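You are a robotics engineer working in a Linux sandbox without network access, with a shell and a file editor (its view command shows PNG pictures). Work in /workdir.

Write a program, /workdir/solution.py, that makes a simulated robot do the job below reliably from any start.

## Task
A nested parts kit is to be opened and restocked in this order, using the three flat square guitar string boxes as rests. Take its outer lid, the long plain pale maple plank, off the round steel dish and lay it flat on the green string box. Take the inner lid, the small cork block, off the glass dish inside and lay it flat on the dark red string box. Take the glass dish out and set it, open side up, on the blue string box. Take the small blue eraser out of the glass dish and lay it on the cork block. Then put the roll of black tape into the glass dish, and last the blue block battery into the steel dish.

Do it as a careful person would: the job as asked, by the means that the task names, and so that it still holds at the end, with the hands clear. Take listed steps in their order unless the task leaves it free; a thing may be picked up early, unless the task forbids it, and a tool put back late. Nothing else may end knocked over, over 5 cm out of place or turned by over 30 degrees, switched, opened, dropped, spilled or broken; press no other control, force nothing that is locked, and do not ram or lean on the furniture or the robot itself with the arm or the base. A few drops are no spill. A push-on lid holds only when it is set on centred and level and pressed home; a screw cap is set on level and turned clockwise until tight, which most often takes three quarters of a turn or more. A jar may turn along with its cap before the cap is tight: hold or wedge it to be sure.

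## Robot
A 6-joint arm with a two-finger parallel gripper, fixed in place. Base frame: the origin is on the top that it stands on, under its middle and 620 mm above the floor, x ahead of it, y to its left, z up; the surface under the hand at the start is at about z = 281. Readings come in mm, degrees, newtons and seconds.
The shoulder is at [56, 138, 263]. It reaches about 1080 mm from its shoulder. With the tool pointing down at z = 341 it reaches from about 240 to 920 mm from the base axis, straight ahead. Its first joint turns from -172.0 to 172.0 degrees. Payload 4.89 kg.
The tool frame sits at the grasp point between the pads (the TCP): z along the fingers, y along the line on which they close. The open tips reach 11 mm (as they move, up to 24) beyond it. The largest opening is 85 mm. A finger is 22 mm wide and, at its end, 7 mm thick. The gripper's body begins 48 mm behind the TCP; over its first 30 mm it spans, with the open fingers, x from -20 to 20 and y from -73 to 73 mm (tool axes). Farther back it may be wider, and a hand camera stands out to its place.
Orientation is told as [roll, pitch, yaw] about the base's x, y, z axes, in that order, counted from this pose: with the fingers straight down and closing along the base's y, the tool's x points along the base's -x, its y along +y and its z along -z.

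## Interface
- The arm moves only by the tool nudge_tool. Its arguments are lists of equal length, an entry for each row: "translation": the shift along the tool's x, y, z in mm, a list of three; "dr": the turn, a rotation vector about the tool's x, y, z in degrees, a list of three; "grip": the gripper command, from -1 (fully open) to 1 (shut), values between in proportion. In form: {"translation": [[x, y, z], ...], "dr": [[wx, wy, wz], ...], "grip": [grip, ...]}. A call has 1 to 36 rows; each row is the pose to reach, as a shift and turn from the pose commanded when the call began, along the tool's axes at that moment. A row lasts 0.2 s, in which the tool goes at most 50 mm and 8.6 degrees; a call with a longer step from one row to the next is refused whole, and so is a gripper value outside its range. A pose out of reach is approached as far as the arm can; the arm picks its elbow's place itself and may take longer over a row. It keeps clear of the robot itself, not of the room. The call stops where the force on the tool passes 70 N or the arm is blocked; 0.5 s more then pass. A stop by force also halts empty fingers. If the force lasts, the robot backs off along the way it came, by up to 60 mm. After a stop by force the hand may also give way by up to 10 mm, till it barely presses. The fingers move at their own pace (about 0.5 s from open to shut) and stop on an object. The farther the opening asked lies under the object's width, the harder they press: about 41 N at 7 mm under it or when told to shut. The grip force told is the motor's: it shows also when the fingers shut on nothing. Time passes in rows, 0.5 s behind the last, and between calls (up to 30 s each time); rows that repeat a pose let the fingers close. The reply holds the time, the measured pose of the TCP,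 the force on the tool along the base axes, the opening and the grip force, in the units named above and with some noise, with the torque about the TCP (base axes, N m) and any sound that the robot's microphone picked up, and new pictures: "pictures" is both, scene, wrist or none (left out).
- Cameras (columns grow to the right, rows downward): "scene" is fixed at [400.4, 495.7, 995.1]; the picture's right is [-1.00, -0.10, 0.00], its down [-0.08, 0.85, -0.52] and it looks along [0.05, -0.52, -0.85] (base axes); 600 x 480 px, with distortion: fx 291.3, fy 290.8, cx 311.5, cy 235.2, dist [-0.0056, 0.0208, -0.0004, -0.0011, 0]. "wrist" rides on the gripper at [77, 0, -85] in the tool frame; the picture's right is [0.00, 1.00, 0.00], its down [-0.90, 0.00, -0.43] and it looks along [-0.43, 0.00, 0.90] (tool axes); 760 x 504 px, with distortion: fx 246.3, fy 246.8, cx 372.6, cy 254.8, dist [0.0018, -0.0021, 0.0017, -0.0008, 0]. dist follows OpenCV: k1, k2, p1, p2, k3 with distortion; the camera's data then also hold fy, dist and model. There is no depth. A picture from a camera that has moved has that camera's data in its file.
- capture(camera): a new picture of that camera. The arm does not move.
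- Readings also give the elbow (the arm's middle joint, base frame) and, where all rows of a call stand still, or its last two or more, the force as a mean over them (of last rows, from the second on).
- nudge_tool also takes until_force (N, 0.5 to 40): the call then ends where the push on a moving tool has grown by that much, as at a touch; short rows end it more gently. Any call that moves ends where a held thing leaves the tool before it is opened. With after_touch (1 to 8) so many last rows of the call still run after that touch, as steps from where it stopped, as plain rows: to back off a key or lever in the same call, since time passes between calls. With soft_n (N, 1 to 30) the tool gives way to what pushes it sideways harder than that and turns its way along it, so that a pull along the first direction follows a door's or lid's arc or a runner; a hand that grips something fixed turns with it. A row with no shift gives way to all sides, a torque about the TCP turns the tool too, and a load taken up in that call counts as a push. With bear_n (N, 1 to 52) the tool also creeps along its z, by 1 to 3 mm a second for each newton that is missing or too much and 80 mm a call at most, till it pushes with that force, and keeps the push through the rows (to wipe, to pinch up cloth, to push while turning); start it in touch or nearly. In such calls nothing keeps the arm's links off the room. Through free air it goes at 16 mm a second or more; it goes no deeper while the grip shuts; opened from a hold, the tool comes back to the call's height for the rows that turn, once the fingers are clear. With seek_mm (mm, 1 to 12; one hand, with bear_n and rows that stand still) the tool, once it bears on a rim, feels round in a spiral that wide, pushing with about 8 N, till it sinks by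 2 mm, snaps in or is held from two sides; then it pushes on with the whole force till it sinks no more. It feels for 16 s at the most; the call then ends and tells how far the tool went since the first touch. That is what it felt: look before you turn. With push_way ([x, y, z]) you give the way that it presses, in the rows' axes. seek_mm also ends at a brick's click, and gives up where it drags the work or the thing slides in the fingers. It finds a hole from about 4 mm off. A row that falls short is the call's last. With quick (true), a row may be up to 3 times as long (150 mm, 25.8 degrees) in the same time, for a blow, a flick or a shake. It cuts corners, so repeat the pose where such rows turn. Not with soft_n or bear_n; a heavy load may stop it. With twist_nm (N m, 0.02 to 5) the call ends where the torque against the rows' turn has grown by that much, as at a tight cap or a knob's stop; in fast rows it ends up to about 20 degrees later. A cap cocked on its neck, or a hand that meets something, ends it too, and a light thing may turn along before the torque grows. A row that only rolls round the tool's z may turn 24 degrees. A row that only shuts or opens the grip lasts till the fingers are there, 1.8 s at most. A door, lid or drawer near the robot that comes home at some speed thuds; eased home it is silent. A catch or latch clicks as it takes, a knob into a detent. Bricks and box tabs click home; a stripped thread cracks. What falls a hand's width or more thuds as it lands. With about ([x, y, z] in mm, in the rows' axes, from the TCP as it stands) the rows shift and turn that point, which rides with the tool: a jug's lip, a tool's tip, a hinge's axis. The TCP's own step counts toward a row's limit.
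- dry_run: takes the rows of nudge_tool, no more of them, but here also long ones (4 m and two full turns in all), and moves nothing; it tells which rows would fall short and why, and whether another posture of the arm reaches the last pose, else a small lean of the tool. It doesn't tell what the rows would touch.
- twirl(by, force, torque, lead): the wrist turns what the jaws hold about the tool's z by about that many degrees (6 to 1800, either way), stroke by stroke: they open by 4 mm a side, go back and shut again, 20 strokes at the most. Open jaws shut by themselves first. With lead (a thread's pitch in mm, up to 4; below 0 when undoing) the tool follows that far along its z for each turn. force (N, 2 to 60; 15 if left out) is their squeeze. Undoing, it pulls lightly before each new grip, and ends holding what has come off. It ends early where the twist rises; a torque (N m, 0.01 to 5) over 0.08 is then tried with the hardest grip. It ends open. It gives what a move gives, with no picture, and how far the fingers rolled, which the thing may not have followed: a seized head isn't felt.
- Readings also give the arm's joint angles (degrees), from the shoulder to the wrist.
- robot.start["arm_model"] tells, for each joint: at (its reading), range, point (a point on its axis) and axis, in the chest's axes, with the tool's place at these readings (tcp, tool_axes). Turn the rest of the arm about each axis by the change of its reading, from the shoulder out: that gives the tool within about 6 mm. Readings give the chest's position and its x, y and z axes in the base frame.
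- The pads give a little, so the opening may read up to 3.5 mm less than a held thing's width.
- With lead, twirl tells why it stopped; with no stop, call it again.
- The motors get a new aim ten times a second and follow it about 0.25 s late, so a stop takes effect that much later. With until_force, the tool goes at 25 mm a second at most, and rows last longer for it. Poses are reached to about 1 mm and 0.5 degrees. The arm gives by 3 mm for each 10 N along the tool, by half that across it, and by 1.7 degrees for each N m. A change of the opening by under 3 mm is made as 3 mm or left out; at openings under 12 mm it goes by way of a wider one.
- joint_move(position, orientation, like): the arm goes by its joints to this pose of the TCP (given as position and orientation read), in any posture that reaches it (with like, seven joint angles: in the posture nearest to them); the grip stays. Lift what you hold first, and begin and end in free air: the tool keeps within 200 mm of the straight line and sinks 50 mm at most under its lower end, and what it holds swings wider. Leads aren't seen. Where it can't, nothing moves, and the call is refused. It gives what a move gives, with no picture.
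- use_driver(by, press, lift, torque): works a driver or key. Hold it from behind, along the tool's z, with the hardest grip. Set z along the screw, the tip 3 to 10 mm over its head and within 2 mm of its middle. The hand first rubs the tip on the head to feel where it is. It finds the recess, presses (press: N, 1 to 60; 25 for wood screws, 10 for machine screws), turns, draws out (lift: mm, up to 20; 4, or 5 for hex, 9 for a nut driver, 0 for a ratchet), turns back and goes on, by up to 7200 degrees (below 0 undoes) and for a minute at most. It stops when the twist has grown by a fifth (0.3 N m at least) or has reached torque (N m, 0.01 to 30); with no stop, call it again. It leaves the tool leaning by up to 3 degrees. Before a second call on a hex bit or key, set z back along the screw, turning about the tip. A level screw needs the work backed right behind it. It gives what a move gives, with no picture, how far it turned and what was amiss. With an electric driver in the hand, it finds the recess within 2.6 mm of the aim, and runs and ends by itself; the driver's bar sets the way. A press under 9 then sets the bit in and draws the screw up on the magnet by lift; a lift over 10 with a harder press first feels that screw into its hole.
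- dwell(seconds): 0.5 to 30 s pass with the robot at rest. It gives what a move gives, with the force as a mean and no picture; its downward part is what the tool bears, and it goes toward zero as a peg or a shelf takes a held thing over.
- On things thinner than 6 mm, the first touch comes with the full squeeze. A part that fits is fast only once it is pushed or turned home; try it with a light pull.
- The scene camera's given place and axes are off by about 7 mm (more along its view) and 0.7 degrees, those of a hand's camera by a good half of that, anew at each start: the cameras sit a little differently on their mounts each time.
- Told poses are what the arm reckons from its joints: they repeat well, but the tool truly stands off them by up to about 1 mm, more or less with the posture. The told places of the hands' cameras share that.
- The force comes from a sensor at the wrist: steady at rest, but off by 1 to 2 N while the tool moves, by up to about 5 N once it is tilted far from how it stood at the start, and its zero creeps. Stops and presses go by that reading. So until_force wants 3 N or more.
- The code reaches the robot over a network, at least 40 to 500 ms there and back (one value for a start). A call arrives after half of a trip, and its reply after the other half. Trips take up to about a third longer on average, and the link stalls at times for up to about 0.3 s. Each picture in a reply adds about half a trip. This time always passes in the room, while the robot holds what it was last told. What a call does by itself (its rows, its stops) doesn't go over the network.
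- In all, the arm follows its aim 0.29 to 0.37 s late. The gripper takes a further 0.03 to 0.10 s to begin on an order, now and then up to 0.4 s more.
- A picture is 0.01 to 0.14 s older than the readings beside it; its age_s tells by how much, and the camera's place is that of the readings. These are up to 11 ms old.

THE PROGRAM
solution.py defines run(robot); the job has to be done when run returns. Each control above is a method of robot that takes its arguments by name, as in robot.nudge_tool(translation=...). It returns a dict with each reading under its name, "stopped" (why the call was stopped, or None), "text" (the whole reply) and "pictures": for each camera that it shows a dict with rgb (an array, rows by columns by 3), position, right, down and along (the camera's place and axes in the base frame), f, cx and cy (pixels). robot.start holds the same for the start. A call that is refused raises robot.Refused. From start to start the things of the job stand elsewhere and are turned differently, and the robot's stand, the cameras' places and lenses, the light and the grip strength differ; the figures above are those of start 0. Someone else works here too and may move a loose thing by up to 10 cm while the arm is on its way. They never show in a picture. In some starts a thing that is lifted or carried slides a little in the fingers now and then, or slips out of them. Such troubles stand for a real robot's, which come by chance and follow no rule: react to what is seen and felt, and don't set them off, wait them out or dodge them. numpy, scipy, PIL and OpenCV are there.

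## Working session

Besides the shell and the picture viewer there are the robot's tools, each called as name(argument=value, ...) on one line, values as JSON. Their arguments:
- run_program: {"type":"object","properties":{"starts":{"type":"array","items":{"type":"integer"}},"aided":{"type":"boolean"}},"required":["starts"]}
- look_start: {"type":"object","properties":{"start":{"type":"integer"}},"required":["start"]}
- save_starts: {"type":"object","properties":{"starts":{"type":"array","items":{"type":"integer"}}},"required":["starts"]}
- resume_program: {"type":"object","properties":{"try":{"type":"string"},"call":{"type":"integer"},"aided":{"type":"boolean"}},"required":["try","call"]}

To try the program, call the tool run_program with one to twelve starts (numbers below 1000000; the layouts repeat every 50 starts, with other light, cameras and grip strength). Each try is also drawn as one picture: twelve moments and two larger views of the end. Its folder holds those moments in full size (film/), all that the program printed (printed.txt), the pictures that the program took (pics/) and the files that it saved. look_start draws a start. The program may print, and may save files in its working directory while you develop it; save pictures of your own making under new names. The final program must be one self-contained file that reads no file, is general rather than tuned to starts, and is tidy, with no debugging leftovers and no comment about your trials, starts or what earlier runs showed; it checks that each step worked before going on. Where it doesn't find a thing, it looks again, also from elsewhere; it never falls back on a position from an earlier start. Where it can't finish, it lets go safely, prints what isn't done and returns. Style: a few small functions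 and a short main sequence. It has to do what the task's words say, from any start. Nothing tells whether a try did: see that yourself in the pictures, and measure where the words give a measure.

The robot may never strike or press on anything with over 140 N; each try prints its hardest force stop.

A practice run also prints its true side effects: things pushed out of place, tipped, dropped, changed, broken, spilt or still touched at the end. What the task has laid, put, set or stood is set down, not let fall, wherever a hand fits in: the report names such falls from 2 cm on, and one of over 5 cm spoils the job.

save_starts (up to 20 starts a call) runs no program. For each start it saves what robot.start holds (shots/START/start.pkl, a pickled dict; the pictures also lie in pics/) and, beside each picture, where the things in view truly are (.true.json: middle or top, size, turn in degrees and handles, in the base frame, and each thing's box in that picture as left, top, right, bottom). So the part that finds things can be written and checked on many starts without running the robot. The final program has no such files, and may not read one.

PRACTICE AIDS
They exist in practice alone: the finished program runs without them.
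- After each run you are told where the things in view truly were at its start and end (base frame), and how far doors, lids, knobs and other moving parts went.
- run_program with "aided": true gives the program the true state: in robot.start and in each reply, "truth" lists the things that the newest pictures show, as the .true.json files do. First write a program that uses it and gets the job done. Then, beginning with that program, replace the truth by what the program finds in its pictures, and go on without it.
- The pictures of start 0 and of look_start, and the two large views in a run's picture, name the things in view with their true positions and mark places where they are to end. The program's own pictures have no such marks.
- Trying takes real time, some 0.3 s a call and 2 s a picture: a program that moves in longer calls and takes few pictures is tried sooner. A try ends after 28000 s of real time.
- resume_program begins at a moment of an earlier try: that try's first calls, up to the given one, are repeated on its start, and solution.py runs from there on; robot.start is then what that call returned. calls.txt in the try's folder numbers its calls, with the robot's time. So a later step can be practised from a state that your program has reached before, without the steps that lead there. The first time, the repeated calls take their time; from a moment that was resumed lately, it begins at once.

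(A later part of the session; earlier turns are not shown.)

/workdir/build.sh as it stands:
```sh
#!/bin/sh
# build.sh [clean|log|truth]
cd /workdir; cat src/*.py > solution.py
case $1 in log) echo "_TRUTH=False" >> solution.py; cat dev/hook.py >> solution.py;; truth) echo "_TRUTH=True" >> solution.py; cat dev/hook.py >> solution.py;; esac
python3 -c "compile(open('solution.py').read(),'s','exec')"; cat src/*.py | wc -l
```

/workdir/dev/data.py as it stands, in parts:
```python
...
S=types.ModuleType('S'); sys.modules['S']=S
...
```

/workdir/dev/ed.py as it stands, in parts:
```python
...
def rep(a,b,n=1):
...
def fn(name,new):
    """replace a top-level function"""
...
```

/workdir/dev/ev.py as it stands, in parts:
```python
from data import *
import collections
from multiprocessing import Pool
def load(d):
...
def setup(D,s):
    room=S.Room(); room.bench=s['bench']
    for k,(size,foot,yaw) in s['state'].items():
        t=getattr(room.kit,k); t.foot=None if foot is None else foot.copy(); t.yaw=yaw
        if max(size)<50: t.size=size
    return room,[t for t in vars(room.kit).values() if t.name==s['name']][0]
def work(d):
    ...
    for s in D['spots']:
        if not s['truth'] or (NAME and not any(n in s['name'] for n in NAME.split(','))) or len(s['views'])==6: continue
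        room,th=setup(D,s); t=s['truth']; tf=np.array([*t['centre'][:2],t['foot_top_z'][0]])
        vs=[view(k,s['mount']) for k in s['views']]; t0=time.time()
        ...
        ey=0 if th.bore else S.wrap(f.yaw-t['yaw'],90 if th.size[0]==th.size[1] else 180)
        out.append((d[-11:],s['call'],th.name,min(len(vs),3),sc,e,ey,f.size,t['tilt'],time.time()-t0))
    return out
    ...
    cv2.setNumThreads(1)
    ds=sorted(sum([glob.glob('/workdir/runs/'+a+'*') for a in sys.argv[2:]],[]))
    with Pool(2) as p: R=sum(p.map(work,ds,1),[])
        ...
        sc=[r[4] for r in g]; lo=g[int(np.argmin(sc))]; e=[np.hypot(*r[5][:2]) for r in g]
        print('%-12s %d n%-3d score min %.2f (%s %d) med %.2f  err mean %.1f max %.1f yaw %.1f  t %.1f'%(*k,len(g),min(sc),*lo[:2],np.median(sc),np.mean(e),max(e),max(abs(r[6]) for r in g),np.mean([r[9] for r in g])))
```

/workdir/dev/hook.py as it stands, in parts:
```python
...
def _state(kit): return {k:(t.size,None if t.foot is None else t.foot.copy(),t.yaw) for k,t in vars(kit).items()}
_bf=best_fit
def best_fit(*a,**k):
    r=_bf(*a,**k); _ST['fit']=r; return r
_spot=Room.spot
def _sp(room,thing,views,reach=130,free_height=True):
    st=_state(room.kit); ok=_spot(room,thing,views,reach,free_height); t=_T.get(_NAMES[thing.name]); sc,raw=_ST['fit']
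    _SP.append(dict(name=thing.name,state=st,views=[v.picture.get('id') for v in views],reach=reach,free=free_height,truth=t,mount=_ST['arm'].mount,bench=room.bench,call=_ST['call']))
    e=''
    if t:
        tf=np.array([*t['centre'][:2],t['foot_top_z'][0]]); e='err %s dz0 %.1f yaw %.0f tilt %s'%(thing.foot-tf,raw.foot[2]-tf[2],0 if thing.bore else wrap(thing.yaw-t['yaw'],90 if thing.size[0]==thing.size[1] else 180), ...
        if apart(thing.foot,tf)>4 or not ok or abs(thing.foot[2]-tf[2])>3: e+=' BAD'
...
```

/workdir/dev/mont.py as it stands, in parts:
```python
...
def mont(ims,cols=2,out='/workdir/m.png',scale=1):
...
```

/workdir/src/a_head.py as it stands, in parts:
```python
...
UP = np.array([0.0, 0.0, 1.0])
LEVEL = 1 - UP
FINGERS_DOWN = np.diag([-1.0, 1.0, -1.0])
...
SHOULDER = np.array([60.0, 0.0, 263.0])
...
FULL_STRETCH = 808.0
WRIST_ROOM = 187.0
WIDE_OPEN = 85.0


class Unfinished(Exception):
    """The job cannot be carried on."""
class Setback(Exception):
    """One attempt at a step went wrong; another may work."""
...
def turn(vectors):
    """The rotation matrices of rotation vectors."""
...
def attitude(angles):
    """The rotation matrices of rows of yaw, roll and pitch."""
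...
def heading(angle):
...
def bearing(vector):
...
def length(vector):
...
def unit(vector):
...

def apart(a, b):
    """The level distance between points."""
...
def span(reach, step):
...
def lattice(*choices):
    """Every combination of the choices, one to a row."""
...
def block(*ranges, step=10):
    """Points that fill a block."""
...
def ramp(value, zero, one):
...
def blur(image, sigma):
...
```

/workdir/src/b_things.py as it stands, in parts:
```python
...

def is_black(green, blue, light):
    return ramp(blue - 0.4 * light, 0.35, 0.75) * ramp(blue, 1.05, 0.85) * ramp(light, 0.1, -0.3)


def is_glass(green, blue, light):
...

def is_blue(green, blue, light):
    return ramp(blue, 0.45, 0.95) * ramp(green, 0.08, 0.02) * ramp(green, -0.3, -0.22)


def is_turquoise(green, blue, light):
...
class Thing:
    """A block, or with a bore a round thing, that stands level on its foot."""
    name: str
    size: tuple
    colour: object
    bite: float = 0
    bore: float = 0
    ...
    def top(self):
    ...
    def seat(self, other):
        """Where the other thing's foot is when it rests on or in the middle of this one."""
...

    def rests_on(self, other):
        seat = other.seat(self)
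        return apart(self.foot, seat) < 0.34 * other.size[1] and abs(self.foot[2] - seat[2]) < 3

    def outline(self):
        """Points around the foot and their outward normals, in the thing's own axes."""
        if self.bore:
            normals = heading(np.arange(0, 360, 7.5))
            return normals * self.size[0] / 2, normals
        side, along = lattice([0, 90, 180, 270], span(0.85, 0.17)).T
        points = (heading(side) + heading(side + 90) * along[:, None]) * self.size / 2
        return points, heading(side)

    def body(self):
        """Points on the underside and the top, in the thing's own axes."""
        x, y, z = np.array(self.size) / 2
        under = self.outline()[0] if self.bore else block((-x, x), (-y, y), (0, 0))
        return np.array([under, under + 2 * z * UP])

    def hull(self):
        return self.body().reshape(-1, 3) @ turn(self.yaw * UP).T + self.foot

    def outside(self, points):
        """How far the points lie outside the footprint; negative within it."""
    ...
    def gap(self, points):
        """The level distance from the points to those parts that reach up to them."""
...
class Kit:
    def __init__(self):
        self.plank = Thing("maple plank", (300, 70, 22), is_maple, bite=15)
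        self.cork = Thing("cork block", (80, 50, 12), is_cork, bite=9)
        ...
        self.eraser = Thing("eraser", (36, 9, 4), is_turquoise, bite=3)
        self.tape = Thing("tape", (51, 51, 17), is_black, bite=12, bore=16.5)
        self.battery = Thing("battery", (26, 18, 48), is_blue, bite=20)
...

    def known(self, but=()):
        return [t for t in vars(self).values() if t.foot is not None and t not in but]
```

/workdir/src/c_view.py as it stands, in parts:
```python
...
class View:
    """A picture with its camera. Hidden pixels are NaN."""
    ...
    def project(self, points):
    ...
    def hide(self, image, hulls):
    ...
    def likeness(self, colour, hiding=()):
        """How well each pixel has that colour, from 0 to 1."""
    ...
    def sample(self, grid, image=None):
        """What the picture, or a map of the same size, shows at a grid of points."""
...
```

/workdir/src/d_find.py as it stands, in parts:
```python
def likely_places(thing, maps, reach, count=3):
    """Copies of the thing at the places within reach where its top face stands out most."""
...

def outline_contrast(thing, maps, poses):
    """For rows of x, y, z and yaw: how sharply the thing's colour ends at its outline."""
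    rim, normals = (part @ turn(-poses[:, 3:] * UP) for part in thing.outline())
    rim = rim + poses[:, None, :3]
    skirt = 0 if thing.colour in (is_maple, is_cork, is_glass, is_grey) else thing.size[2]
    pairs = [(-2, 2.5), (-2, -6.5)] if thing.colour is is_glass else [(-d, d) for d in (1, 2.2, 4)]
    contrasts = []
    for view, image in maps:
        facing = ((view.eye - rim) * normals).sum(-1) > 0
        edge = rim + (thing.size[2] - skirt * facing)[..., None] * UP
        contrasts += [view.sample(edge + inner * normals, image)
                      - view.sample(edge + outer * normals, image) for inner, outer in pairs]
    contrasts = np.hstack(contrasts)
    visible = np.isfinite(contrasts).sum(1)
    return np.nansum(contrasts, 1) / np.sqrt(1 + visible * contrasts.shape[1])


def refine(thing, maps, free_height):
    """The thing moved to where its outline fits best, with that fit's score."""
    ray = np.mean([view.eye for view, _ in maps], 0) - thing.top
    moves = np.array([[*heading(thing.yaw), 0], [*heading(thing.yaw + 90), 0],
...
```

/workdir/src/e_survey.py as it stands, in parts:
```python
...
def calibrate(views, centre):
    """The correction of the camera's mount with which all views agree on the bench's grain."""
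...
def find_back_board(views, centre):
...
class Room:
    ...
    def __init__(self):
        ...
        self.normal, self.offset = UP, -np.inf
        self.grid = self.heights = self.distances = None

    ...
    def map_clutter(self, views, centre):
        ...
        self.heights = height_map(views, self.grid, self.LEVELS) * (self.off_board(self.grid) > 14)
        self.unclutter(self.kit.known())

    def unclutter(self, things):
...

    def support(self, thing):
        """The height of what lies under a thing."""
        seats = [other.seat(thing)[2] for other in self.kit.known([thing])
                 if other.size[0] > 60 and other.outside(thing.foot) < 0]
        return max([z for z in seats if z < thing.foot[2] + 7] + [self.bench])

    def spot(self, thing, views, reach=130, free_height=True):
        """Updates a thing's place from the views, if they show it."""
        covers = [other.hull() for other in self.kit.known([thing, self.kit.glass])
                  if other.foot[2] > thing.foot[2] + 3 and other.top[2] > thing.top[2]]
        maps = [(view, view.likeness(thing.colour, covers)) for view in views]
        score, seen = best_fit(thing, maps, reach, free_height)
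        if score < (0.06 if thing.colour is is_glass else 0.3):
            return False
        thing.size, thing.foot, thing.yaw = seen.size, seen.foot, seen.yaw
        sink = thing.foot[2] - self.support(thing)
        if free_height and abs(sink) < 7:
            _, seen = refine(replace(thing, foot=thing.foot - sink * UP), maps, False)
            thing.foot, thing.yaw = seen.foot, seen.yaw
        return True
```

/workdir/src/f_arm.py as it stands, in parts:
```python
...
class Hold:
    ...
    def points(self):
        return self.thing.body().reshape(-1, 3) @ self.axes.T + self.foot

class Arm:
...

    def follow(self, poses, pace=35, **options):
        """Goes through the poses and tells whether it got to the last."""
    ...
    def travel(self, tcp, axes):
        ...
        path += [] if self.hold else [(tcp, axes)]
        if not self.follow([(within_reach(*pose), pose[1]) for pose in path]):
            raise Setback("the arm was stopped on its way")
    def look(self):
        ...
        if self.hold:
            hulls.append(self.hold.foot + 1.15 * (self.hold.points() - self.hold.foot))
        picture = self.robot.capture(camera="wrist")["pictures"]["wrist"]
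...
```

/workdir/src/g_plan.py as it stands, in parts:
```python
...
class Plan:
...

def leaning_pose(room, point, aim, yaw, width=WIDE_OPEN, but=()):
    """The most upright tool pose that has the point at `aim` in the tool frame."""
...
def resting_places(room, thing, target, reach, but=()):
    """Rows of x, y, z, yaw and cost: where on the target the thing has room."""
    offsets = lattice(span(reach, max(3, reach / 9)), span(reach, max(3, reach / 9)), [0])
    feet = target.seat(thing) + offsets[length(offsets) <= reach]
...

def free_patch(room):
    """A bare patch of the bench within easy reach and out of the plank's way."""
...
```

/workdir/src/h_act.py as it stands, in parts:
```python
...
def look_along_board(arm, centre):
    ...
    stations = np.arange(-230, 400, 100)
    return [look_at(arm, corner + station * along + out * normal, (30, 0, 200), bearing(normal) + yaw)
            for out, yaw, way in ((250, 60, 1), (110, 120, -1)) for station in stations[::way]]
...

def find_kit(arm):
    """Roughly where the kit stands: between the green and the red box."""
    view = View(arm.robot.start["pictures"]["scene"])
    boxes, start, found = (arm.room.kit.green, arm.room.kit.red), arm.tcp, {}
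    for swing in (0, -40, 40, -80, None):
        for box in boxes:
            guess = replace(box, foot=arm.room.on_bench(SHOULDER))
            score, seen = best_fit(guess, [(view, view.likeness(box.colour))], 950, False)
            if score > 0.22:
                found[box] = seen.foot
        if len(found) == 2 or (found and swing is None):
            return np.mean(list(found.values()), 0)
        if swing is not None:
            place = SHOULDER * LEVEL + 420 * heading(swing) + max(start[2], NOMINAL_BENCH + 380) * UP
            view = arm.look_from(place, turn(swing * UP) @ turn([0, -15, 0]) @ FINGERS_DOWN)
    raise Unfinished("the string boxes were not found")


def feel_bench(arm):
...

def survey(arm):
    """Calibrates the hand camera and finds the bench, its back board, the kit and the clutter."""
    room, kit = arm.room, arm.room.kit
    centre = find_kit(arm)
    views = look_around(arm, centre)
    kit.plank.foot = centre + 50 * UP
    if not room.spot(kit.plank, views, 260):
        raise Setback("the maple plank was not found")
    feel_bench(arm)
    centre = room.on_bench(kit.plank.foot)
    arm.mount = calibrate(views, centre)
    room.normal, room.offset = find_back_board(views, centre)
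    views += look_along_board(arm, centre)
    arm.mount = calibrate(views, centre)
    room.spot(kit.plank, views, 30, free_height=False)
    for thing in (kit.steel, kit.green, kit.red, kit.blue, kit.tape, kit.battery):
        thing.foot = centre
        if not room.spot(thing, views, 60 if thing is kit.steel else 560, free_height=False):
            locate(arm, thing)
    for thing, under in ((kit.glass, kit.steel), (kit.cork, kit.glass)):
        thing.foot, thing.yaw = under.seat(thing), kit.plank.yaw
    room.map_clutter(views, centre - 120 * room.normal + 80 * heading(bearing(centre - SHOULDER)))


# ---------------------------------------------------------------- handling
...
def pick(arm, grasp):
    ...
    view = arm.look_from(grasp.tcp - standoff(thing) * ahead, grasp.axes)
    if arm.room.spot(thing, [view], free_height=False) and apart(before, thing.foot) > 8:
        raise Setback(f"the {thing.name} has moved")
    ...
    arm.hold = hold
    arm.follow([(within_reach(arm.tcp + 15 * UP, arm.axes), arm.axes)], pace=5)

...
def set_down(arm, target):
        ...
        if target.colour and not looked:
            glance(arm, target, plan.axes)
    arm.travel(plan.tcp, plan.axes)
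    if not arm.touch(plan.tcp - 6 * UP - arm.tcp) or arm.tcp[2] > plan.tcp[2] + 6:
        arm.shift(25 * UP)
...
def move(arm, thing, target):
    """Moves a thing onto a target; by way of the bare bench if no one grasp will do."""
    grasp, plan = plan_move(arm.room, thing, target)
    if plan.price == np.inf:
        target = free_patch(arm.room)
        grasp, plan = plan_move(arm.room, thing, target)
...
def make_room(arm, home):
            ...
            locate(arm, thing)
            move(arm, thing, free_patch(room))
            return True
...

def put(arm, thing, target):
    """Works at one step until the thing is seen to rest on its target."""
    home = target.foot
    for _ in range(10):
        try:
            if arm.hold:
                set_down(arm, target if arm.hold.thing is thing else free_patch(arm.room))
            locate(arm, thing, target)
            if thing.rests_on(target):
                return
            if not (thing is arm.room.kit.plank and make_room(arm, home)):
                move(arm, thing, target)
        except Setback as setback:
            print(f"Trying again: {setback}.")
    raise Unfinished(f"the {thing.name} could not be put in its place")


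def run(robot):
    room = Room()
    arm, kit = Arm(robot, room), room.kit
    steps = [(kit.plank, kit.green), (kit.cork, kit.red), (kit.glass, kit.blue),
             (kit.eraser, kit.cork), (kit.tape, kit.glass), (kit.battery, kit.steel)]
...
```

```bash
cd /workdir/dev; python3 - <<'E'
from ed import *
s=open('/workdir/src/b_things.py').read()
a=s.index('    def rests_on'); b=s.index('    def hull')
s=s[:a]+'''    def rests_on(self, other):
        play = other.bore - self.size[0] / 2 + 2 if other.bore else 0.34 * other.size[1]
        return length(self.foot - other.seat(self)) < play

    def body(self):
        """Points on the underside and the top, in the thing's own axes."""
        x, y, z = np.array(self.size) / 2
        under = x * heading(np.arange(0, 360, 7.5)) if self.bore else block((-x, x), (-y, y), (0, 0))
        return np.array([under, under + 2 * z * UP])

    def edges(self):
        """Points along the edges and the normals of the two faces at each, in its own axes."""
        if self.bore:
            rim = self.body().reshape(-1, 3)
            return rim, unit(rim * LEVEL), np.sign(rim - 1) * UP
        half, rows = np.array(self.size) / 2, []
        for (i, j, k), a, b in product([(0, 1, 2), (1, 0, 2), (2, 0, 1)], (-1, 1), (-1, 1)):
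            along, first, second = np.eye(3)[[i, j, k]] * [[1], [a], [b]]
            for part in np.linspace(-1, 1, 2 + int(30 * half[i] / half.sum()))[1:-1]:
                rows.append([(part * along + first + second + UP) * half, first, second])
        return np.moveaxis(rows, 1, 0)

'''+s[b:]
open('/workdir/src/b_things.py','w').write(s)
fn('outline_contrast','''
def outline_contrast(thing, maps, poses):
    """For rows of x, y, z and yaw: how sharply the thing's colour ends at its outline."""
    points, first, second = (part @ turn(-poses[:, 3:] * UP) for part in thing.edges())
    points = points + poses[:, None, :3]
    pairs = [(-1, 3), (-1, -5.5)] if thing.colour is is_glass else [(-d, d) for d in (1, 2.2, 4)]
    total = count = outline = 0
    for view, image in maps:
        a, b = (((view.eye - points) * face).sum(-1, keepdims=True) for face in (first, second))
        outward = unit(np.sign(b) * (b * first - a * second) + 1e-9)
        top_only = thing.colour in (is_maple, is_cork, is_glass, is_grey)
        bounding = second[..., 2] > 0 if top_only else (a * b)[..., 0] < 0
        outline = outline | bounding
        for inner, outer in pairs:
            contrast = (view.sample(points + inner * outward, image)
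                        - view.sample(points + outer * outward, image))
            total = total + bounding * np.nan_to_num(contrast)
            count = count + bounding * np.isfinite(contrast)
    return total.sum(1) / (count.sum(1) + 1) * np.sqrt((count > 0).sum(1) / outline.sum(1))
''')
fn('refine','''
def refine(thing, maps):
    """A score, and the thing moved level to where its outline fits best."""
    moves = lattice((0, -1, 1), (0, -1, 1), [0] if thing.bore else (0, -1, 1)) @ np.array(
        [[*heading(thing.yaw), 0], [*heading(thing.yaw + 90), 0], [0, 0, 0, 140 / thing.size[0]]])
    pose = np.append(thing.foot, thing.yaw)
    for step in (4, 3, 3, 2, 2, 1.5, 1.5, 1, 1, 0.6, 0.4, 0.25):
        scores = outline_contrast(thing, maps, pose + step * moves)
        pose = pose + step * moves[scores.argmax()]
    return scores.max(), replace(thing, foot=pose[:3], yaw=pose[3])
''')
fn('best_fit','''
def variants(thing, any_face):
    """The ways in which a small block may lie at its place; a larger thing has but one."""
    short, middle, long = sorted(thing.size)
    if long > 50:
        return [thing]
    sizes = [(long, middle, short), (long, short, middle), (middle, short, long)]
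    return [replace(thing, size=size, yaw=thing.yaw + swing)
            for size in (sizes if any_face else [thing.size]) if size[2] < 4 * size[1]
            for swing in ((0, 45, 90, 135) if short > 10 else [0])]
''')
s=open('/workdir/src/e_survey.py').read()
a=s.index('    def support')
s=s[:a]+'''    def support(self, thing):
        """The height at which a thing rests at its place. Boxes and steel dish stay below."""
        seats = [other.seat(thing)[2] for other in self.kit.known()
                 if thing.bite and other.name != thing.name and other.size[0] > 60
                 and other.foot[2] < self.bench + 45 and other.outside(thing.foot) < 0]
        return max(seats + [self.bench])

    def match(self, thing, views, reach):
        """A score, and a copy of the thing where the views show it best within that reach."""
        hiding = [other.hull() for other in self.kit.known([thing, self.kit.glass])
                  if other.foot[2] > thing.top[2] - 1 or other.colour is thing.colour]
        maps = [(view, view.likeness(thing.colour, hiding)) for view in views]
        fits = []
        for guess in likely_places(thing, maps, reach):
            ray = np.mean([view.eye for view in views], 0) - guess.foot
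            for variant in variants(guess, len(views) == 2):
                if self.grid is not None:
                    height = self.support(variant)
                    rise = height - guess.foot[2] + (variant.size[2] - guess.size[2]) / 2
                    variant.foot = (guess.foot + rise * ray / ray[2]) * LEVEL + height * UP
                fits.append(refine(variant, maps))
        return max(fits, key=lambda fit: fit[0] + 0.04 * (fit[1].size == thing.size))

    def spot(self, thing, views, reach=130):
        """Updates a thing's place from the views, if they show it."""
        score, seen = self.match(thing, views, reach)
        if score < (0.06 if thing.colour is is_glass else 0.3):
            return False
        thing.size, thing.foot, thing.yaw = seen.size, seen.foot, seen.yaw
        return True


'''
open('/workdir/src/e_survey.py','w').write(s)
E
sed -i "s/room=S.Room(); room.bench=s\['bench'\]/room=S.Room(); room.bench=s['bench']; room.grid=None if s['state']['glass'][1] is None else 1/" ev.py; time python3 ev.py - 010 011
```

```text
BAD /011_start0 50 maple plank 2 0.57 [-3.9 -0.8  0. ] -0 (300, 70, 22) 0
BAD /011_start0 79 green box 1 0.00 [ -20.4 -128.6   -0.5] -22 (100, 100, 9) 0
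BAD /011_start0 208 battery 1 0.60 [ 4.7 -3.  -0.5] 68 (26, 18, 48) 0
BAD /011_start1 46 battery 3 0.43 [ 3.  -2.9 -0.1] -4 (26, 18, 48) 0
BAD /011_start1 104 green box 1 0.00 [ -19.2 -127.4   -0.1] 3 (100, 100, 9) 0
BAD /011_start1 227 battery 2 0.47 [ 7.2 -2.1 -0.1] -84 (26, 18, 48) 0
BAD 011_start26 63 green box 1 0.00 [ -19.7 -128.5   -0.2] 44 (100, 100, 9) 0
BAD 011_start26 213 battery 1 0.42 [ 5.8 10.  -0.2] 3 (26, 18, 48) 0
BAD 011_start27 48 battery 3 0.36 [ 5.5  2.7 -0.5] -20 (26, 18, 48) 0
BAD 011_start27 65 green box 1 0.00 [ -19.8 -128.9   -0.5] 25 (100, 100, 9) 0
BAD 011_start27 209 battery 2 0.41 [-2.8 -1.3 -0.5] -22 (26, 18, 48) 0
BAD 011_start27 215 battery 1 0.60 [-4.8  2.9 -0.5] -58 (26, 18, 48) 0
BAD 011_start33 208 battery 1 0.50 [ 2.  -0.8 -0.2] -11 (26, 18, 48) 0
BAD /011_start8 63 green box 1 0.00 [ -19.2 -128.3   -0.2] 24 (100, 100, 9) 0
BAD /011_start8 213 battery 1 0.64 [-6.1 -9.8 -0.2] 2 (26, 18, 48) 0
BAD /011_start8 230 battery 2 0.47 [ 0.5 -0.4 -0.2] 11 (26, 18, 48) 0
battery      1 n1   score min 0.65 (/011_start1 233) med 0.65  err mean 3.9 max 3.9 yaw 1.0  t 0.3
battery      2 n8   score min 0.39 (011_start26 207) med 0.48  err mean 1.5 max 2.3 yaw 9.0  t 1.2
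battery      3 n5   score min 0.37 (011_start33 46) med 0.42  err mean 2.1 max 3.9 yaw 8.3  t 3.3
blue box     1 n7   score min 0.87 (/010_start7 117) med 0.95  err mean 0.9 max 1.3 yaw 0.3  t 0.1
blue box     2 n14  score min 0.80 (011_start26 127) med 0.87  err mean 0.8 max 1.0 yaw 0.3  t 0.1
blue box     3 n7   score min 0.50 (/011_start0 46) med 0.62  err mean 1.1 max 1.9 yaw 0.4  t 0.9
cork block   1 n13  score min 0.60 (011_start26 83) med 0.77  err mean 1.2 max 2.2 yaw 1.1  t 0.1
cork block   2 n27  score min 0.75 (011_start26 77) med 0.83  err mean 0.8 max 1.4 yaw 1.1  t 0.2
eraser       1 n7   score min 0.90 (011_start27 139) med 0.91  err mean 0.9 max 1.4 yaw 1.3  t 0.1
eraser       2 n13  score min 0.95 (/011_start8 155) med 0.96  err mean 0.7 max 1.4 yaw 1.2  t 0.3
glass dish   1 n13  score min 0.16 (/010_start7 110) med 0.23  err mean 0.7 max 1.4 yaw 0.0  t 0.0
glass dish   2 n29  score min 0.22 (011_start33 120) med 0.24  err mean 0.8 max 1.8 yaw 0.0  t 0.0
green box    1 n2   score min 0.66 (011_start33 79) med 0.73  err mean 1.0 max 1.1 yaw 0.3  t 0.1
green box    2 n18  score min 0.39 (011_start33 89) med 0.88  err mean 1.0 max 2.0 yaw 1.4  t 0.1
green box    3 n7   score min 0.84 (/010_start7 46) med 0.89  err mean 1.4 max 1.8 yaw 1.0  t 0.9
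maple plank  1 n7   score min 0.60 (/011_start0 72) med 0.62  err mean 1.3 max 2.1 yaw 0.3  t 0.3
maple plank  2 n17  score min 0.54 (/010_start7 73) med 0.59  err mean 0.9 max 1.5 yaw 0.6  t 0.4
maple plank  3 n7   score min 0.64 (011_start33 46) med 0.68  err mean 0.8 max 1.5 yaw 0.2  t 0.9
red box      1 n7   score min 0.79 (/011_start1 131) med 0.85  err mean 0.8 max 1.3 yaw 0.6  t 0.1
red box      2 n14  score min 0.87 (/011_start1 141) med 0.91  err mean 0.8 max 1.4 yaw 0.8  t 0.1
red box      3 n7   score min 0.75 (/011_start0 46) med 0.80  err mean 1.1 max 2.3 yaw 1.6  t 0.9
steel dish   1 n15  score min 0.62 (/011_start0 215) med 0.64  err mean 1.8 max 2.8 yaw 0.0  t 0.0
steel dish   2 n11  score min 0.74 (/011_start8 211) med 0.78  err mean 0.9 max 1.9 yaw 0.0  t 0.1
steel dish   3 n7   score min 0.43 (/011_start8 46) med 0.44  err mean 1.6 max 2.3 yaw 0.0  t 0.4
tape         1 n10  score min 0.37 (011_start26 186) med 0.59  err mean 1.3 max 3.2 yaw 0.0  t 0.0
tape         2 n16  score min 0.33 (011_start26 203) med 0.60  err mean 1.1 max 2.5 yaw 0.0  t 0.1
tape         3 n7   score min 0.46 (/011_start8 46) med 0.56  err mean 1.4 max 1.9 yaw 0.0  t 0.5
real	1m4.640s
user	1m51.665s
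sys	0m1.958s
```

```bash
cd /workdir/dev; cat > vw.py <<'E'
import sys; args=sys.argv[1:]; sys.argv=sys.argv[:1]
from ev import *
ims=[]
for a in args:
    r,call,name=a.split(':'); d=glob.glob('/workdir/runs/'+r.replace('_','_start'))[0]; D,view=load(d)
    s=[s for s in D['spots'] if s['call']==int(call) and name in s['name']][0]; room,th=setup(D,s)
    vs=[view(k,s['mount']) for k in s['views']]; sc,f=room.match(th,vs,s['reach']); t=s['truth']
    tr=S.replace(th,foot=np.array([*t['centre'][:2],t['foot_top_z'][0]]),yaw=t['yaw']) if t else th
    for v in vs[:2]:
        x,y=v.project(tr.hull()); cx,cy=x.mean(),y.mean(); rad=max(np.ptp(x),np.ptp(y))*.75+8; k=130/rad
        M=np.float32([[k,0,130-k*cx],[0,k,130-k*cy]]); W=lambda im:cv2.warpAffine(np.ascontiguousarray(im),M,(260,260))
        g=lambda z:cv2.cvtColor(W(np.clip(np.nan_to_num(z,nan=128),0,255).astype('u1')),cv2.COLOR_GRAY2BGR)
        L=g(v.likeness(th.colour)*255)
        for o,c in ((tr,(0,200,0)),(f,(0,0,255))):
            for px,py in zip(*v.project(o.edges()[0]@S.turn(o.yaw*S.UP).T+o.foot)): cv2.circle(L,(int(k*(px-cx)+130),int(k*(py-cy)+130)),1,c,-1)
        im=W(v.picture['rgb'][:,:,::-1]); cv2.putText(im,a+' %.2f'%sc,(2,14),0,.45,(255,255,255),1)
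        ims+=[im,L]+([g(128+v.colour[...,0]*600),g(v.colour[...,1]*170),g(200+v.colour[...,2]*80)] if os.environ.get('CH') else [])
mont(ims,5 if os.environ.get('CH') else 6)
E
CH=1 python3 vw.py 011_0:208:bat 011_26:213:bat 011_27:215:bat 011_26:186:tape 011_26:203:tape
```

```text
(no output)
```

View /workdir/m.png

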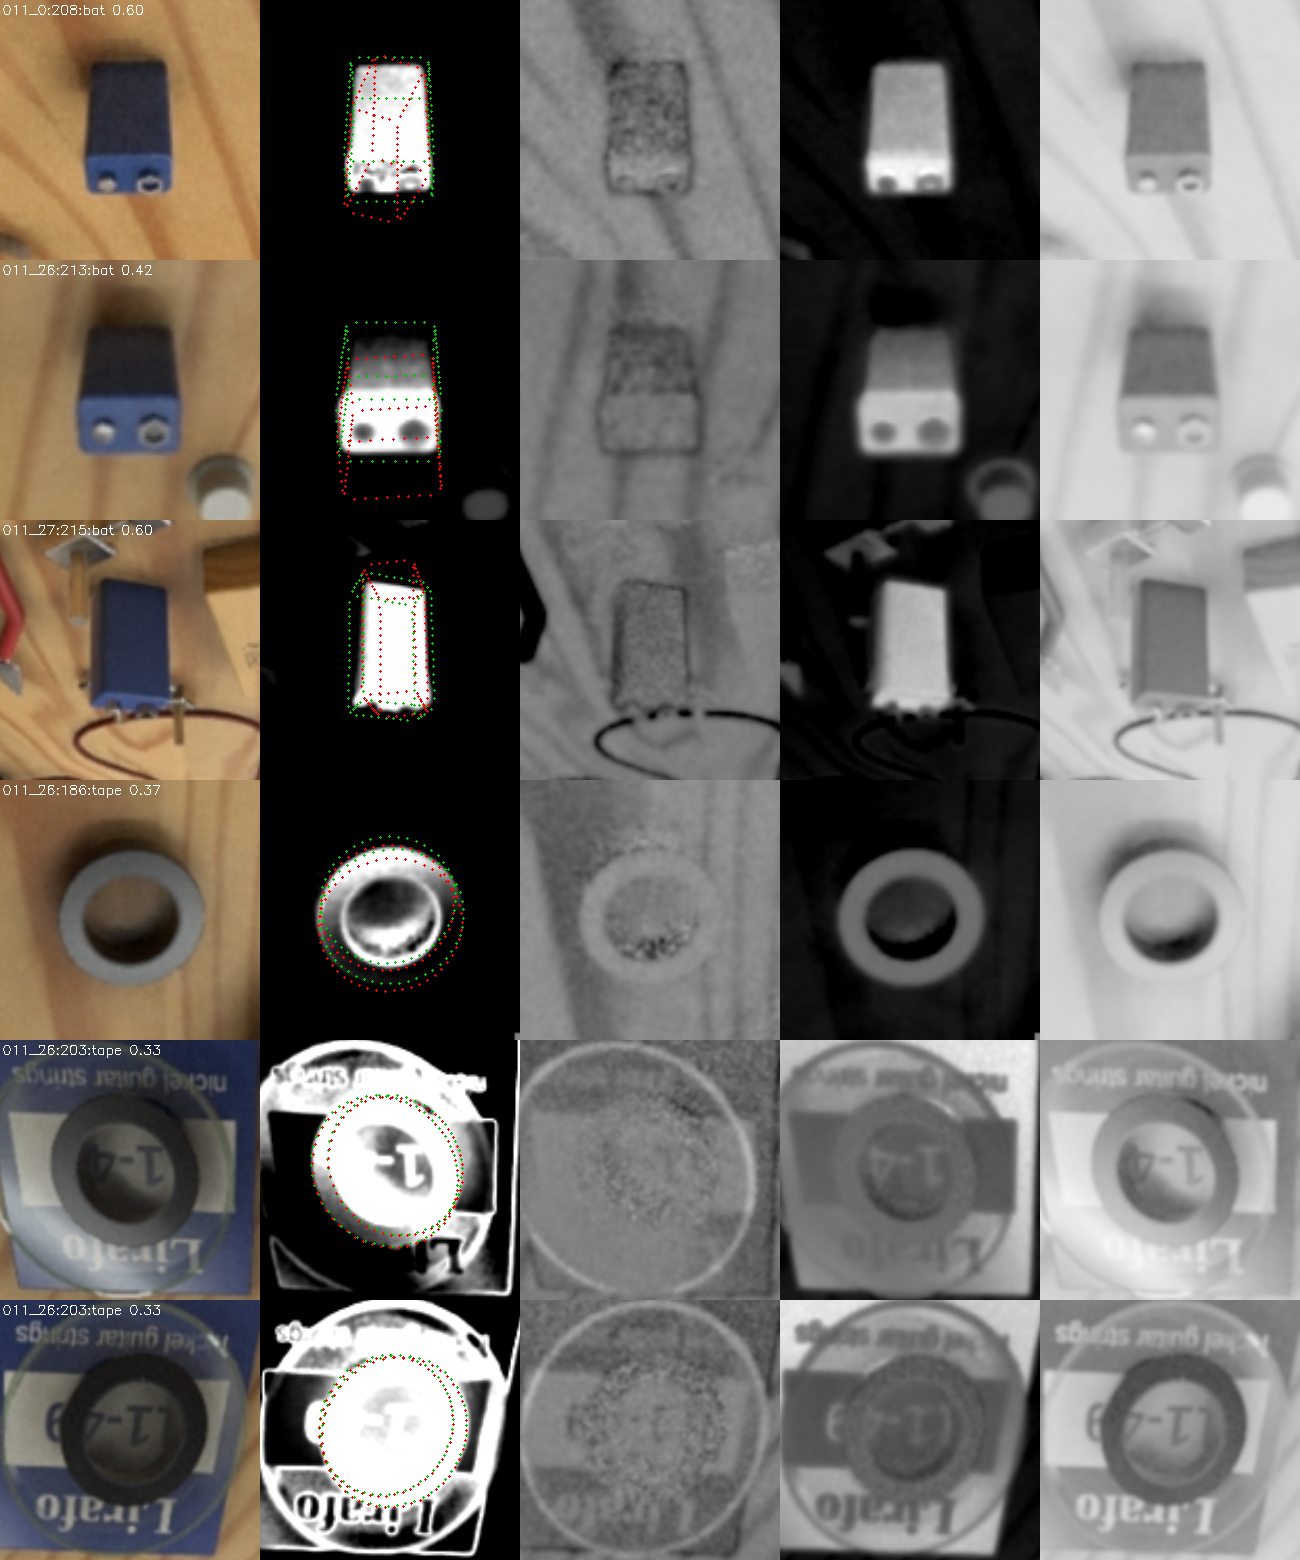

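```bash
cd /workdir/dev; python3 - <<'E'
from ed import *
fn('is_black','''
def is_black(green, blue, light):
    return ramp(blue - 0.3 * light, 0.2, 0.6) * ramp(blue, 1.1, 0.7) * ramp(light, 1.2, -1.3)
''')
fn('is_blue','''
def is_blue(green, blue, light):
    return ramp(blue, 0.15, 1.05) * ramp(green, 0.1, 0.04) * ramp(green, -0.32, -0.24)
''')
rep("(26, 18, 48)","(26, 17, 45)")
rep('(51, 51, 17)','(50, 50, 17)')
s=open('ev.py').read()
s=s.replace("if max(size)<50: t.size=size","if max(size)<50 and 48 not in size: t.size=size")
s=s.replace("        out.append((","""        t1=time.time()-t0; fs=0
        if os.environ.get('FP') and len(vs)<3:
            tr=S.replace(th,foot=tf,yaw=t['yaw']); h=tr.hull(); h=h.mean(0)+1.15*(h-h.mean(0)); ws=[copy.copy(v) for v in vs]
            for w in ws: w.colour=w.hide(w.colour.copy(),[h])
            fs=room.match(th,ws,230)[0]
        out.append((""").replace("time.time()-t0))","t1,fs))").replace("import collections","import collections,copy").replace("t %.1f'%","t %.1f FP %.2f'%").replace("np.mean([r[9] for r in g])))","np.mean([r[9] for r in g]),max(r[10] for r in g)))")
open('ev.py','w').write(s)
E
FP=1 python3 ev.py - 010 011 | grep -v "green box 1 0.00"
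```

```text
BAD /011_start0 50 maple plank 2 0.57 [-3.9 -0.8  0. ] -0 (300, 70, 22) 0
BAD 011_start27 215 battery 1 0.39 [-37.1   7.1  -0.5] -67 (26, 17, 45) 0
BAD /011_start8 230 battery 2 0.32 [ 0.8 -0.6 -0.2] 11 (26, 17, 45) 0
battery      1 n5   score min 0.54 (011_start26 213) med 0.65  err mean 1.6 max 2.1 yaw 7.2  t 0.3 FP 0.18
battery      2 n10  score min 0.33 (011_start26 230) med 0.51  err mean 1.4 max 2.6 yaw 6.8  t 1.1 FP 0.20
battery      3 n7   score min 0.46 (011_start27 48) med 0.54  err mean 1.3 max 2.3 yaw 6.8  t 3.6 FP 0.00
blue box     1 n7   score min 0.85 (/010_start7 117) med 0.91  err mean 0.9 max 1.5 yaw 0.4  t 0.1 FP 0.12
blue box     2 n14  score min 0.79 (011_start26 127) med 0.83  err mean 0.8 max 1.2 yaw 0.5  t 0.1 FP 0.14
blue box     3 n7   score min 0.52 (/011_start0 46) med 0.61  err mean 1.0 max 1.5 yaw 0.4  t 0.9 FP 0.00
cork block   1 n13  score min 0.60 (011_start26 83) med 0.77  err mean 1.2 max 2.2 yaw 1.1  t 0.1 FP 0.30
cork block   2 n27  score min 0.75 (011_start26 77) med 0.83  err mean 0.8 max 1.4 yaw 1.1  t 0.2 FP 0.30
eraser       1 n7   score min 0.90 (011_start27 139) med 0.91  err mean 0.9 max 1.4 yaw 1.3  t 0.1 FP 0.38
eraser       2 n13  score min 0.95 (/011_start8 155) med 0.96  err mean 0.7 max 1.4 yaw 1.2  t 0.3 FP 0.46
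glass dish   1 n13  score min 0.16 (/010_start7 110) med 0.23  err mean 0.7 max 1.4 yaw 0.0  t 0.0 FP 0.15
glass dish   2 n29  score min 0.22 (011_start33 120) med 0.24  err mean 0.8 max 1.8 yaw 0.0  t 0.0 FP 0.08
green box    1 n2   score min 0.66 (011_start33 79) med 0.73  err mean 1.0 max 1.1 yaw 0.3  t 0.1 FP 0.02
green box    2 n18  score min 0.39 (011_start33 89) med 0.88  err mean 1.0 max 2.0 yaw 1.4  t 0.1 FP 0.01
green box    3 n7   score min 0.84 (/010_start7 46) med 0.89  err mean 1.4 max 1.8 yaw 1.0  t 1.0 FP 0.00
maple plank  1 n7   score min 0.60 (/011_start0 72) med 0.62  err mean 1.3 max 2.1 yaw 0.3  t 0.3 FP 0.31
maple plank  2 n17  score min 0.54 (/010_start7 73) med 0.59  err mean 0.9 max 1.5 yaw 0.6  t 0.4 FP 0.30
maple plank  3 n7   score min 0.64 (011_start33 46) med 0.68  err mean 0.8 max 1.5 yaw 0.2  t 0.9 FP 0.00
red box      1 n7   score min 0.79 (/011_start1 131) med 0.85  err mean 0.8 max 1.3 yaw 0.6  t 0.1 FP 0.02
red box      2 n14  score min 0.87 (/011_start1 141) med 0.91  err mean 0.8 max 1.4 yaw 0.8  t 0.1 FP 0.10
red box      3 n7   score min 0.75 (/011_start0 46) med 0.80  err mean 1.1 max 2.3 yaw 1.6  t 0.9 FP 0.00
steel dish   1 n15  score min 0.62 (/011_start0 215) med 0.64  err mean 1.8 max 2.8 yaw 0.0  t 0.0 FP 0.20
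steel dish   2 n11  score min 0.74 (/011_start8 211) med 0.78  err mean 0.9 max 1.9 yaw 0.0  t 0.1 FP 0.15
steel dish   3 n7   score min 0.43 (/011_start8 46) med 0.44  err mean 1.6 max 2.3 yaw 0.0  t 0.4 FP 0.00
tape         1 n10  score min 0.45 (011_start26 186) med 0.56  err mean 1.3 max 2.1 yaw 0.0  t 0.1 FP 0.35
tape         2 n16  score min 0.31 (011_start26 203) med 0.58  err mean 1.2 max 2.2 yaw 0.0  t 0.5 FP 0.22
tape         3 n7   score min 0.51 (/011_start1 46) med 0.55  err mean 1.4 max 2.2 yaw 0.0  t 1.6 FP 0.00
```

```bash
cd /workdir/dev; python3 - <<'E'
from ed import *
s=open('/workdir/src/b_things.py').read()
a=s.index('        self.plank = Thing'); b=s.index('    def known')
s=s[:a]+'''        self.plank = Thing("maple plank", (300, 70, 22), is_maple, 0.38, bite=17)
        self.cork = Thing("cork block", (80, 50, 12), is_cork, 0.45, bite=9.5)
        self.glass = Thing("glass dish", (84, 84, 24), is_glass, 0.15, bite=17, bore=38.5, floor=4)
        self.eraser = Thing("eraser", (36, 9, 4), is_turquoise, 0.55, bite=3)
        self.tape = Thing("tape", (50, 50, 17), is_black, 0.33, bite=10, bore=16.5)
        self.battery = Thing("battery", (26, 17, 45), is_blue, 0.28, bite=28)
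        self.steel = Thing("steel dish", (148, 148, 42), is_grey, 0.3, bore=68, floor=14)
        self.green = Thing("green box", (100, 100, 9), is_green, 0.22)
        self.red = Thing("red box", (100, 100, 9), is_red, 0.22)
        self.blue = Thing("blue box", (100, 100, 9), is_blue, 0.3)

'''+s[b:]
s=s.replace('''    """A block, or with a bore a round thing, that stands level on its foot."""
    name: str
    size: tuple
    colour: object
''','''    """A block, or with a bore a round thing, that stands level on its foot. It counts as seen
    where its outline has that contrast; the fingers take it as deep as its bite."""
    name: str
    size: tuple
    colour: object = None
    contrast: float = 0
''')
open('/workdir/src/b_things.py','w').write(s)
rep("        for guess in likely_places(thing, maps, reach):","        for guess in [replace(thing), *likely_places(thing, maps, reach)]:")
rep('''                fits.append(refine(variant, maps))
        return max(fits, key=lambda fit: fit[0] + 0.04 * (fit[1].size == thing.size))''','''                score, seen = refine(variant, maps)
                expected = 1.1 + 0.3 * (apart(seen.foot, thing.foot) < 8)
                fits.append((score * expected if seen.size == thing.size else score, seen))
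        return max(fits, key=lambda fit: fit[0])''')
rep("if score < (0.06 if thing.colour is is_glass else 0.3):","if score < thing.contrast:")
rep("self.grid = self.heights = self.distances = None","self.grid = self.bare = self.heights = self.distances = None")
rep('''        self.unclutter(self.kit.known())
''','''        wood = [view.sample(self.grid, view.likeness(is_wood)) for view in views]
        self.bare = blur(np.ma.masked_invalid(wood).mean(0).filled(0), 1.5) > 0.65
        self.unclutter(self.kit.known())
''')
fn('within_reach','')
rep('''    def follow(self, poses''','''    def attainable(self, tcp, axes):
        """The pose, moved as far as is needed to be in reach and keep the arm off the board."""
        while True:
            wrist, stretch, _ = posture(tcp, axes[:, 2])
            if stretch > FULL_STRETCH + 2:
                tcp = tcp - 2 * unit((wrist - SHOULDER) * (1, 1, 0.1))
            elif self.room.off_board(wrist) < WRIST_ROOM - 3:
                tcp = tcp + 2 * self.room.normal
            else:
                return tcp, axes

    def follow(self, poses''')
rep("[(within_reach(*pose), pose[1]) for pose in path]","[self.attainable(*pose) for pose in path]")
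rep('''        return self.thing.body().reshape(-1, 3) @ self.axes.T + self.foot''','''        """Points on the thing, with room for it to sag in the fingers."""
        under, top = self.thing.body()
        return np.vstack([under - 0.7 * self.thing.bite * UP, top]) @ self.axes.T + self.foot''')
rep("hulls.append(self.hold.foot + 1.15 * (self.hold.points() - self.hold.foot))","hulls.append(self.hold.foot + 1.08 * (self.hold.points() - self.hold.foot))")
fn('leaning_pose','''
def leaning_poses(point, aims, yaw):
    """Tool poses that have the point at one of the aims in the tool frame, and their costs."""
    choices = lattice(span(56, 7), span(56, 7), span(180, 30))
    axes = turn(choices * LEVEL) @ turn((choices + yaw) * UP) @ FINGERS_DOWN
    cost = 0.3 * length(choices * LEVEL) + 0.06 * abs(choices[:, 2])
    return (np.vstack([point - axes @ aim for aim in aims]), np.tile(axes, (len(aims), 1, 1)),
            np.tile(cost, len(aims)))


def plan_look(room, point, distance, yaw, other_eye=None):
    """A pose that shows the point from as nearly above as may be, well beside the other eye."""
    aims = lattice([35, 65], span(distance / 3, distance / 3), distance + np.array([0, 60, 150]))
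    tcp, axes, cost = leaning_poses(point, aims, yaw)
    rays = tcp + axes @ CAMERA - point
    cost += 0.08 * length(rays) + 0.5 * abs(angle_between(rays, UP) - 8)
    if other_eye is not None:
        cost += 30 * ramp(angle_between(rays, other_eye - point), 26, 0)
    cost[tcp[:, 2] < room.bench + 90] = np.inf
    price, i = cheapest(room, tcp, axes, cost, hand_points(WIDE_OPEN, 0))
    return Plan(price, tcp[i], axes[i])
''')
rep("WIDE_OPEN = 85.0\n","WIDE_OPEN = 85.0\nCAMERA = np.array([77.0, 0.0, -85.0])\n")
rep('''def apart(a, b):''','''def angle_between(vectors, other):
    return np.degrees(np.arccos(np.clip(unit(vectors) @ unit(other), -1, 1)))


def apart(a, b):''')
rep("lattice(span(reach, max(3, reach / 9)), span(reach, max(3, reach / 9)), [0])","lattice(span(reach, reach / 8), span(reach, reach / 8), [0])")
fn('free_patch','''
def free_patch(room, near):
    """A bare patch of the bench, within easy reach and out of the plank's way."""
    points = np.float64(room.grid)
    handy = ((room.off_board(points) > WRIST_ROOM + 40) & (abs(apart(points, SHOULDER) - 600) < 210)
             & (apart(points, room.kit.green.foot) > 220))
    clear = np.minimum(room.gap(points + UP), room.CELL * ndimage.distance_transform_edt(room.bare))
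    merit = np.minimum(clear, 55) - 0.04 * apart(points, near)
    return Thing("bench", (20, 20, 0), foot=points[handy][merit[handy].argmax()])
''')
fn('look_at','''
def look_at(arm, point, distance, yaw=None, other_eye=None):
    yaw = bearing(arm.axes[:, 1]) - 90 if yaw is None else yaw
    pose = plan_look(arm.room, point, distance, yaw, other_eye)
    return arm.look_from(pose.tcp, pose.axes) if pose.price < np.inf else arm.look()
''')
rep("corner + station * along + out * normal, (30, 0, 200), bearing(normal) + yaw)","corner + station * along + out * normal, 200, bearing(normal) + yaw)")
fn('locate','''
def search(arm, thing):
    """Looks for a thing all over the bench."""
    centre = arm.room.on_bench(arm.room.kit.steel.foot)
    views = look_around(arm, centre) + look_along_board(arm, centre)
    if not arm.room.spot(thing, views, 620, around=centre):
        raise Setback(f"the {thing.name} was not found")


def locate(arm, thing):
    """Finds a thing from close by; where it is not seen, from farther off and then anywhere."""
    misses = 0
    for _ in range(7):
        if thing.foot is None or misses == 3:
            search(arm, thing)
            misses = 0
        place, distance = thing.top, standoff(thing) + 55 * misses
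        yaw = bearing(place - SHOULDER) + 75 * (-1) ** misses if misses else None
        views = [look_at(arm, place, distance, yaw)]
        views.append(look_at(arm, place, distance, other_eye=views[0].eye))
        misses = 0 if arm.room.spot(thing, views, 130 + 50 * misses) else misses + 1
        if not misses and apart(place, thing.foot) < 35:
            return views
    raise Setback(f"the {thing.name} was not seen clearly")
''')
rep('''    def spot(self, thing, views, reach=130):
        """Updates a thing's place from the views, if they show it."""
        score, seen = self.match(thing, views, reach)
''','''    def spot(self, thing, views, reach=130, around=None):
        """Updates a thing's place from the views, if they show it."""
        guess = thing if around is None else replace(thing, foot=around)
        score, seen = self.match(guess, views, reach)
''')
rep('''        return [t for t in vars(self).values() if t.foot is not None and t not in but]''','''        names = [thing.name for thing in but]
        return [t for t in vars(self).values() if t.foot is not None and t.name not in names]''')
rep('''for other in self.kit.known()
                 if thing.bite and other.name != thing.name and other.size[0] > 60
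                 and other.foot[2] < self.bench + 45 and other.outside(thing.foot) < 0]''','''for other in self.kit.known([thing])
                 if thing.bite and other.size[0] > 60 and other.foot[2] < self.bench + 45
                 and other.outside(thing.foot) < 0]''')
fn('find_kit','''
def find_kit(arm):
    """Roughly where the kit stands: between the green and the red box."""
    room = arm.room
    boxes = [room.kit.green, room.kit.red]
    for swing in (None, -45, 45, 0, -90, 90):
        if swing is not None:
            views = [arm.look_from(room.on_bench(SHOULDER) + 420 * heading(swing) + 370 * UP,
                                   attitude([swing, 0, -15]) @ FINGERS_DOWN)]
        else:
            views = [View(arm.robot.start["pictures"]["scene"])]
        for box in boxes:
            if box.foot is None:
                room.spot(box, views, 950, around=room.on_bench(SHOULDER))
        if all(box.foot is not None for box in boxes):
            return (boxes[0].foot + boxes[1].foot) / 2
    raise Setback("the string boxes were not found")
''')
fn('survey','''
def survey(arm):
    """Calibrates the hand camera and finds the bench, its back board, the kit and the clutter."""
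    room, kit = arm.room, arm.room.kit
    centre = find_kit(arm)
    views = look_around(arm, centre)
    arm.mount = calibrate(views, centre)
    if not room.spot(kit.plank, views, 260, around=centre + 50 * UP):
        raise Setback("the maple plank was not found")
    feel_bench(arm)
    centre = room.on_bench(kit.plank.foot)
    arm.mount = calibrate(views, centre)
    room.normal, room.offset = find_back_board(views, centre)
    views += look_along_board(arm, centre)
    arm.mount = calibrate(views, centre)
    room.spot(kit.plank, views)
    if not room.spot(kit.steel, views, around=centre):
        raise Setback("the steel dish was not found")
    for thing in (kit.green, kit.red, kit.blue, kit.tape, kit.battery):
        room.spot(thing, views, 560, around=centre)
    for thing, under in ((kit.glass, kit.steel), (kit.cork, kit.glass)):
        thing.foot, thing.yaw = under.seat(thing), kit.plank.yaw
    room.map_clutter(views, centre - 120 * room.normal + 80 * heading(bearing(centre - SHOULDER)))
''')
rep("if arm.room.spot(thing, [view], free_height=False) and apart(before, thing.foot) > 8:","if not arm.room.spot(thing, [view]) or apart(before, thing.foot) > 8:")
rep("arm.follow([(within_reach(arm.tcp + 15 * UP, arm.axes), arm.axes)], pace=5)","arm.follow([arm.attainable(arm.tcp + 15 * UP, arm.axes)], pace=5)")
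fn('glance','''
def glance(arm, target, yaw):
    """Looks past the load, turned to that yaw, at the thing on which it is to go."""
    hold = arm.hold
    axes = turn(yaw * UP) @ hold.axes.T
    for back in (0, 50, 100):
        if hold.thing is arm.room.kit.plank:
            aside = heading(yaw + 90)
            way = aside * np.sign(aside @ arm.room.normal) * (135 + back) + (50 + back) * UP
        else:
            way = -axes @ (78, 0, 60 + 0.4 * target.size[0] + back)
        if arm.room.spot(target, [arm.look_from(target.top + way, axes)]):
            return
    raise Setback(f"the {target.name} was not found")
''')
rep("glance(arm, target, plan.axes)","glance(arm, target, plan.thing.yaw)")
rep("arm.tcp[2] > plan.tcp[2] + 6:","arm.tcp[2] > plan.tcp[2] + hold.thing.bite + 4:")
rep("target = free_patch(arm.room)","target = free_patch(arm.room, thing.foot)")
rep("move(arm, thing, free_patch(room))","move(arm, thing, free_patch(room, thing.foot))")
rep('''    grasp, plan = plan_move(arm.room, thing, target)
    if plan.price == np.inf:
        target''','''    arm.room.unclutter([thing])
    grasp, plan = plan_move(arm.room, thing, target)
    if plan.price == np.inf:
        target''')
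fn('put','''
def put(arm, thing, target):
    """Works at one step until the thing is seen to rest on its target."""
    room, home = arm.room, target.foot
    for _ in range(10):
        try:
            if arm.hold:
                set_down(arm, target if arm.hold.thing is thing else free_patch(room, arm.tcp))
            views = locate(arm, thing)
            if target.foot is None or (apart(thing.foot, target.foot) < 60
                                       and not room.spot(target, views)):
                locate(arm, target)
            if thing.rests_on(target):
                return
            while thing is room.kit.plank and make_room(arm, home):
                locate(arm, target)
            move(arm, thing, target)
        except Setback as setback:
            print(f"Trying again: {setback}.")
    raise Unfinished(f"the {thing.name} could not be put in its place")
''')
s=open('hook.py').read()
s=s.replace('''_bf=best_fit
def best_fit(*a,**k):
    r=_bf(*a,**k); _ST['fit']=r; return r
''','''_bf=Room.match
def _mt(*a,**k):
    r=_bf(*a,**k); _ST['fit']=r; return r
Room.match=_mt
''').replace("reach=130,free_height=True","reach=130,around=None").replace("reach,free_height)","reach,around)").replace("free=free_height","around=around").replace("    if t:\n","    if t and thing.foot is None: e='BAD'\n    elif t:\n").replace("dz0 %.1f ","").replace("raw.foot[2]-tf[2],","")
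open('hook.py','w').write(s)
s=open('ev.py').read()
s=s.replace("    return room,[t for t in vars(room.kit).values() if t.name==s['name']][0]","    th=[t for t in vars(room.kit).values() if t.name==s['name']][0]\n    if s.get('around') is not None: th.foot=s['around']\n    return room,th").replace("or len(s['views'])==6","or None in s['views']")
open('ev.py','w').write(s)
E
cat > ../chk.sh <<'E'
#!/bin/sh
cd /workdir; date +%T; for d in runs/$1*; do echo "== $d $(tail -1 $d/dev.txt)"; grep -E "BAD|SETBACK|False" $d/dev.txt | grep -v "put SETB" | cut -c1-150 | head -${2:-10}; done
E
cd ..; chmod +x chk.sh; ./build.sh log
```

```text
1109
```

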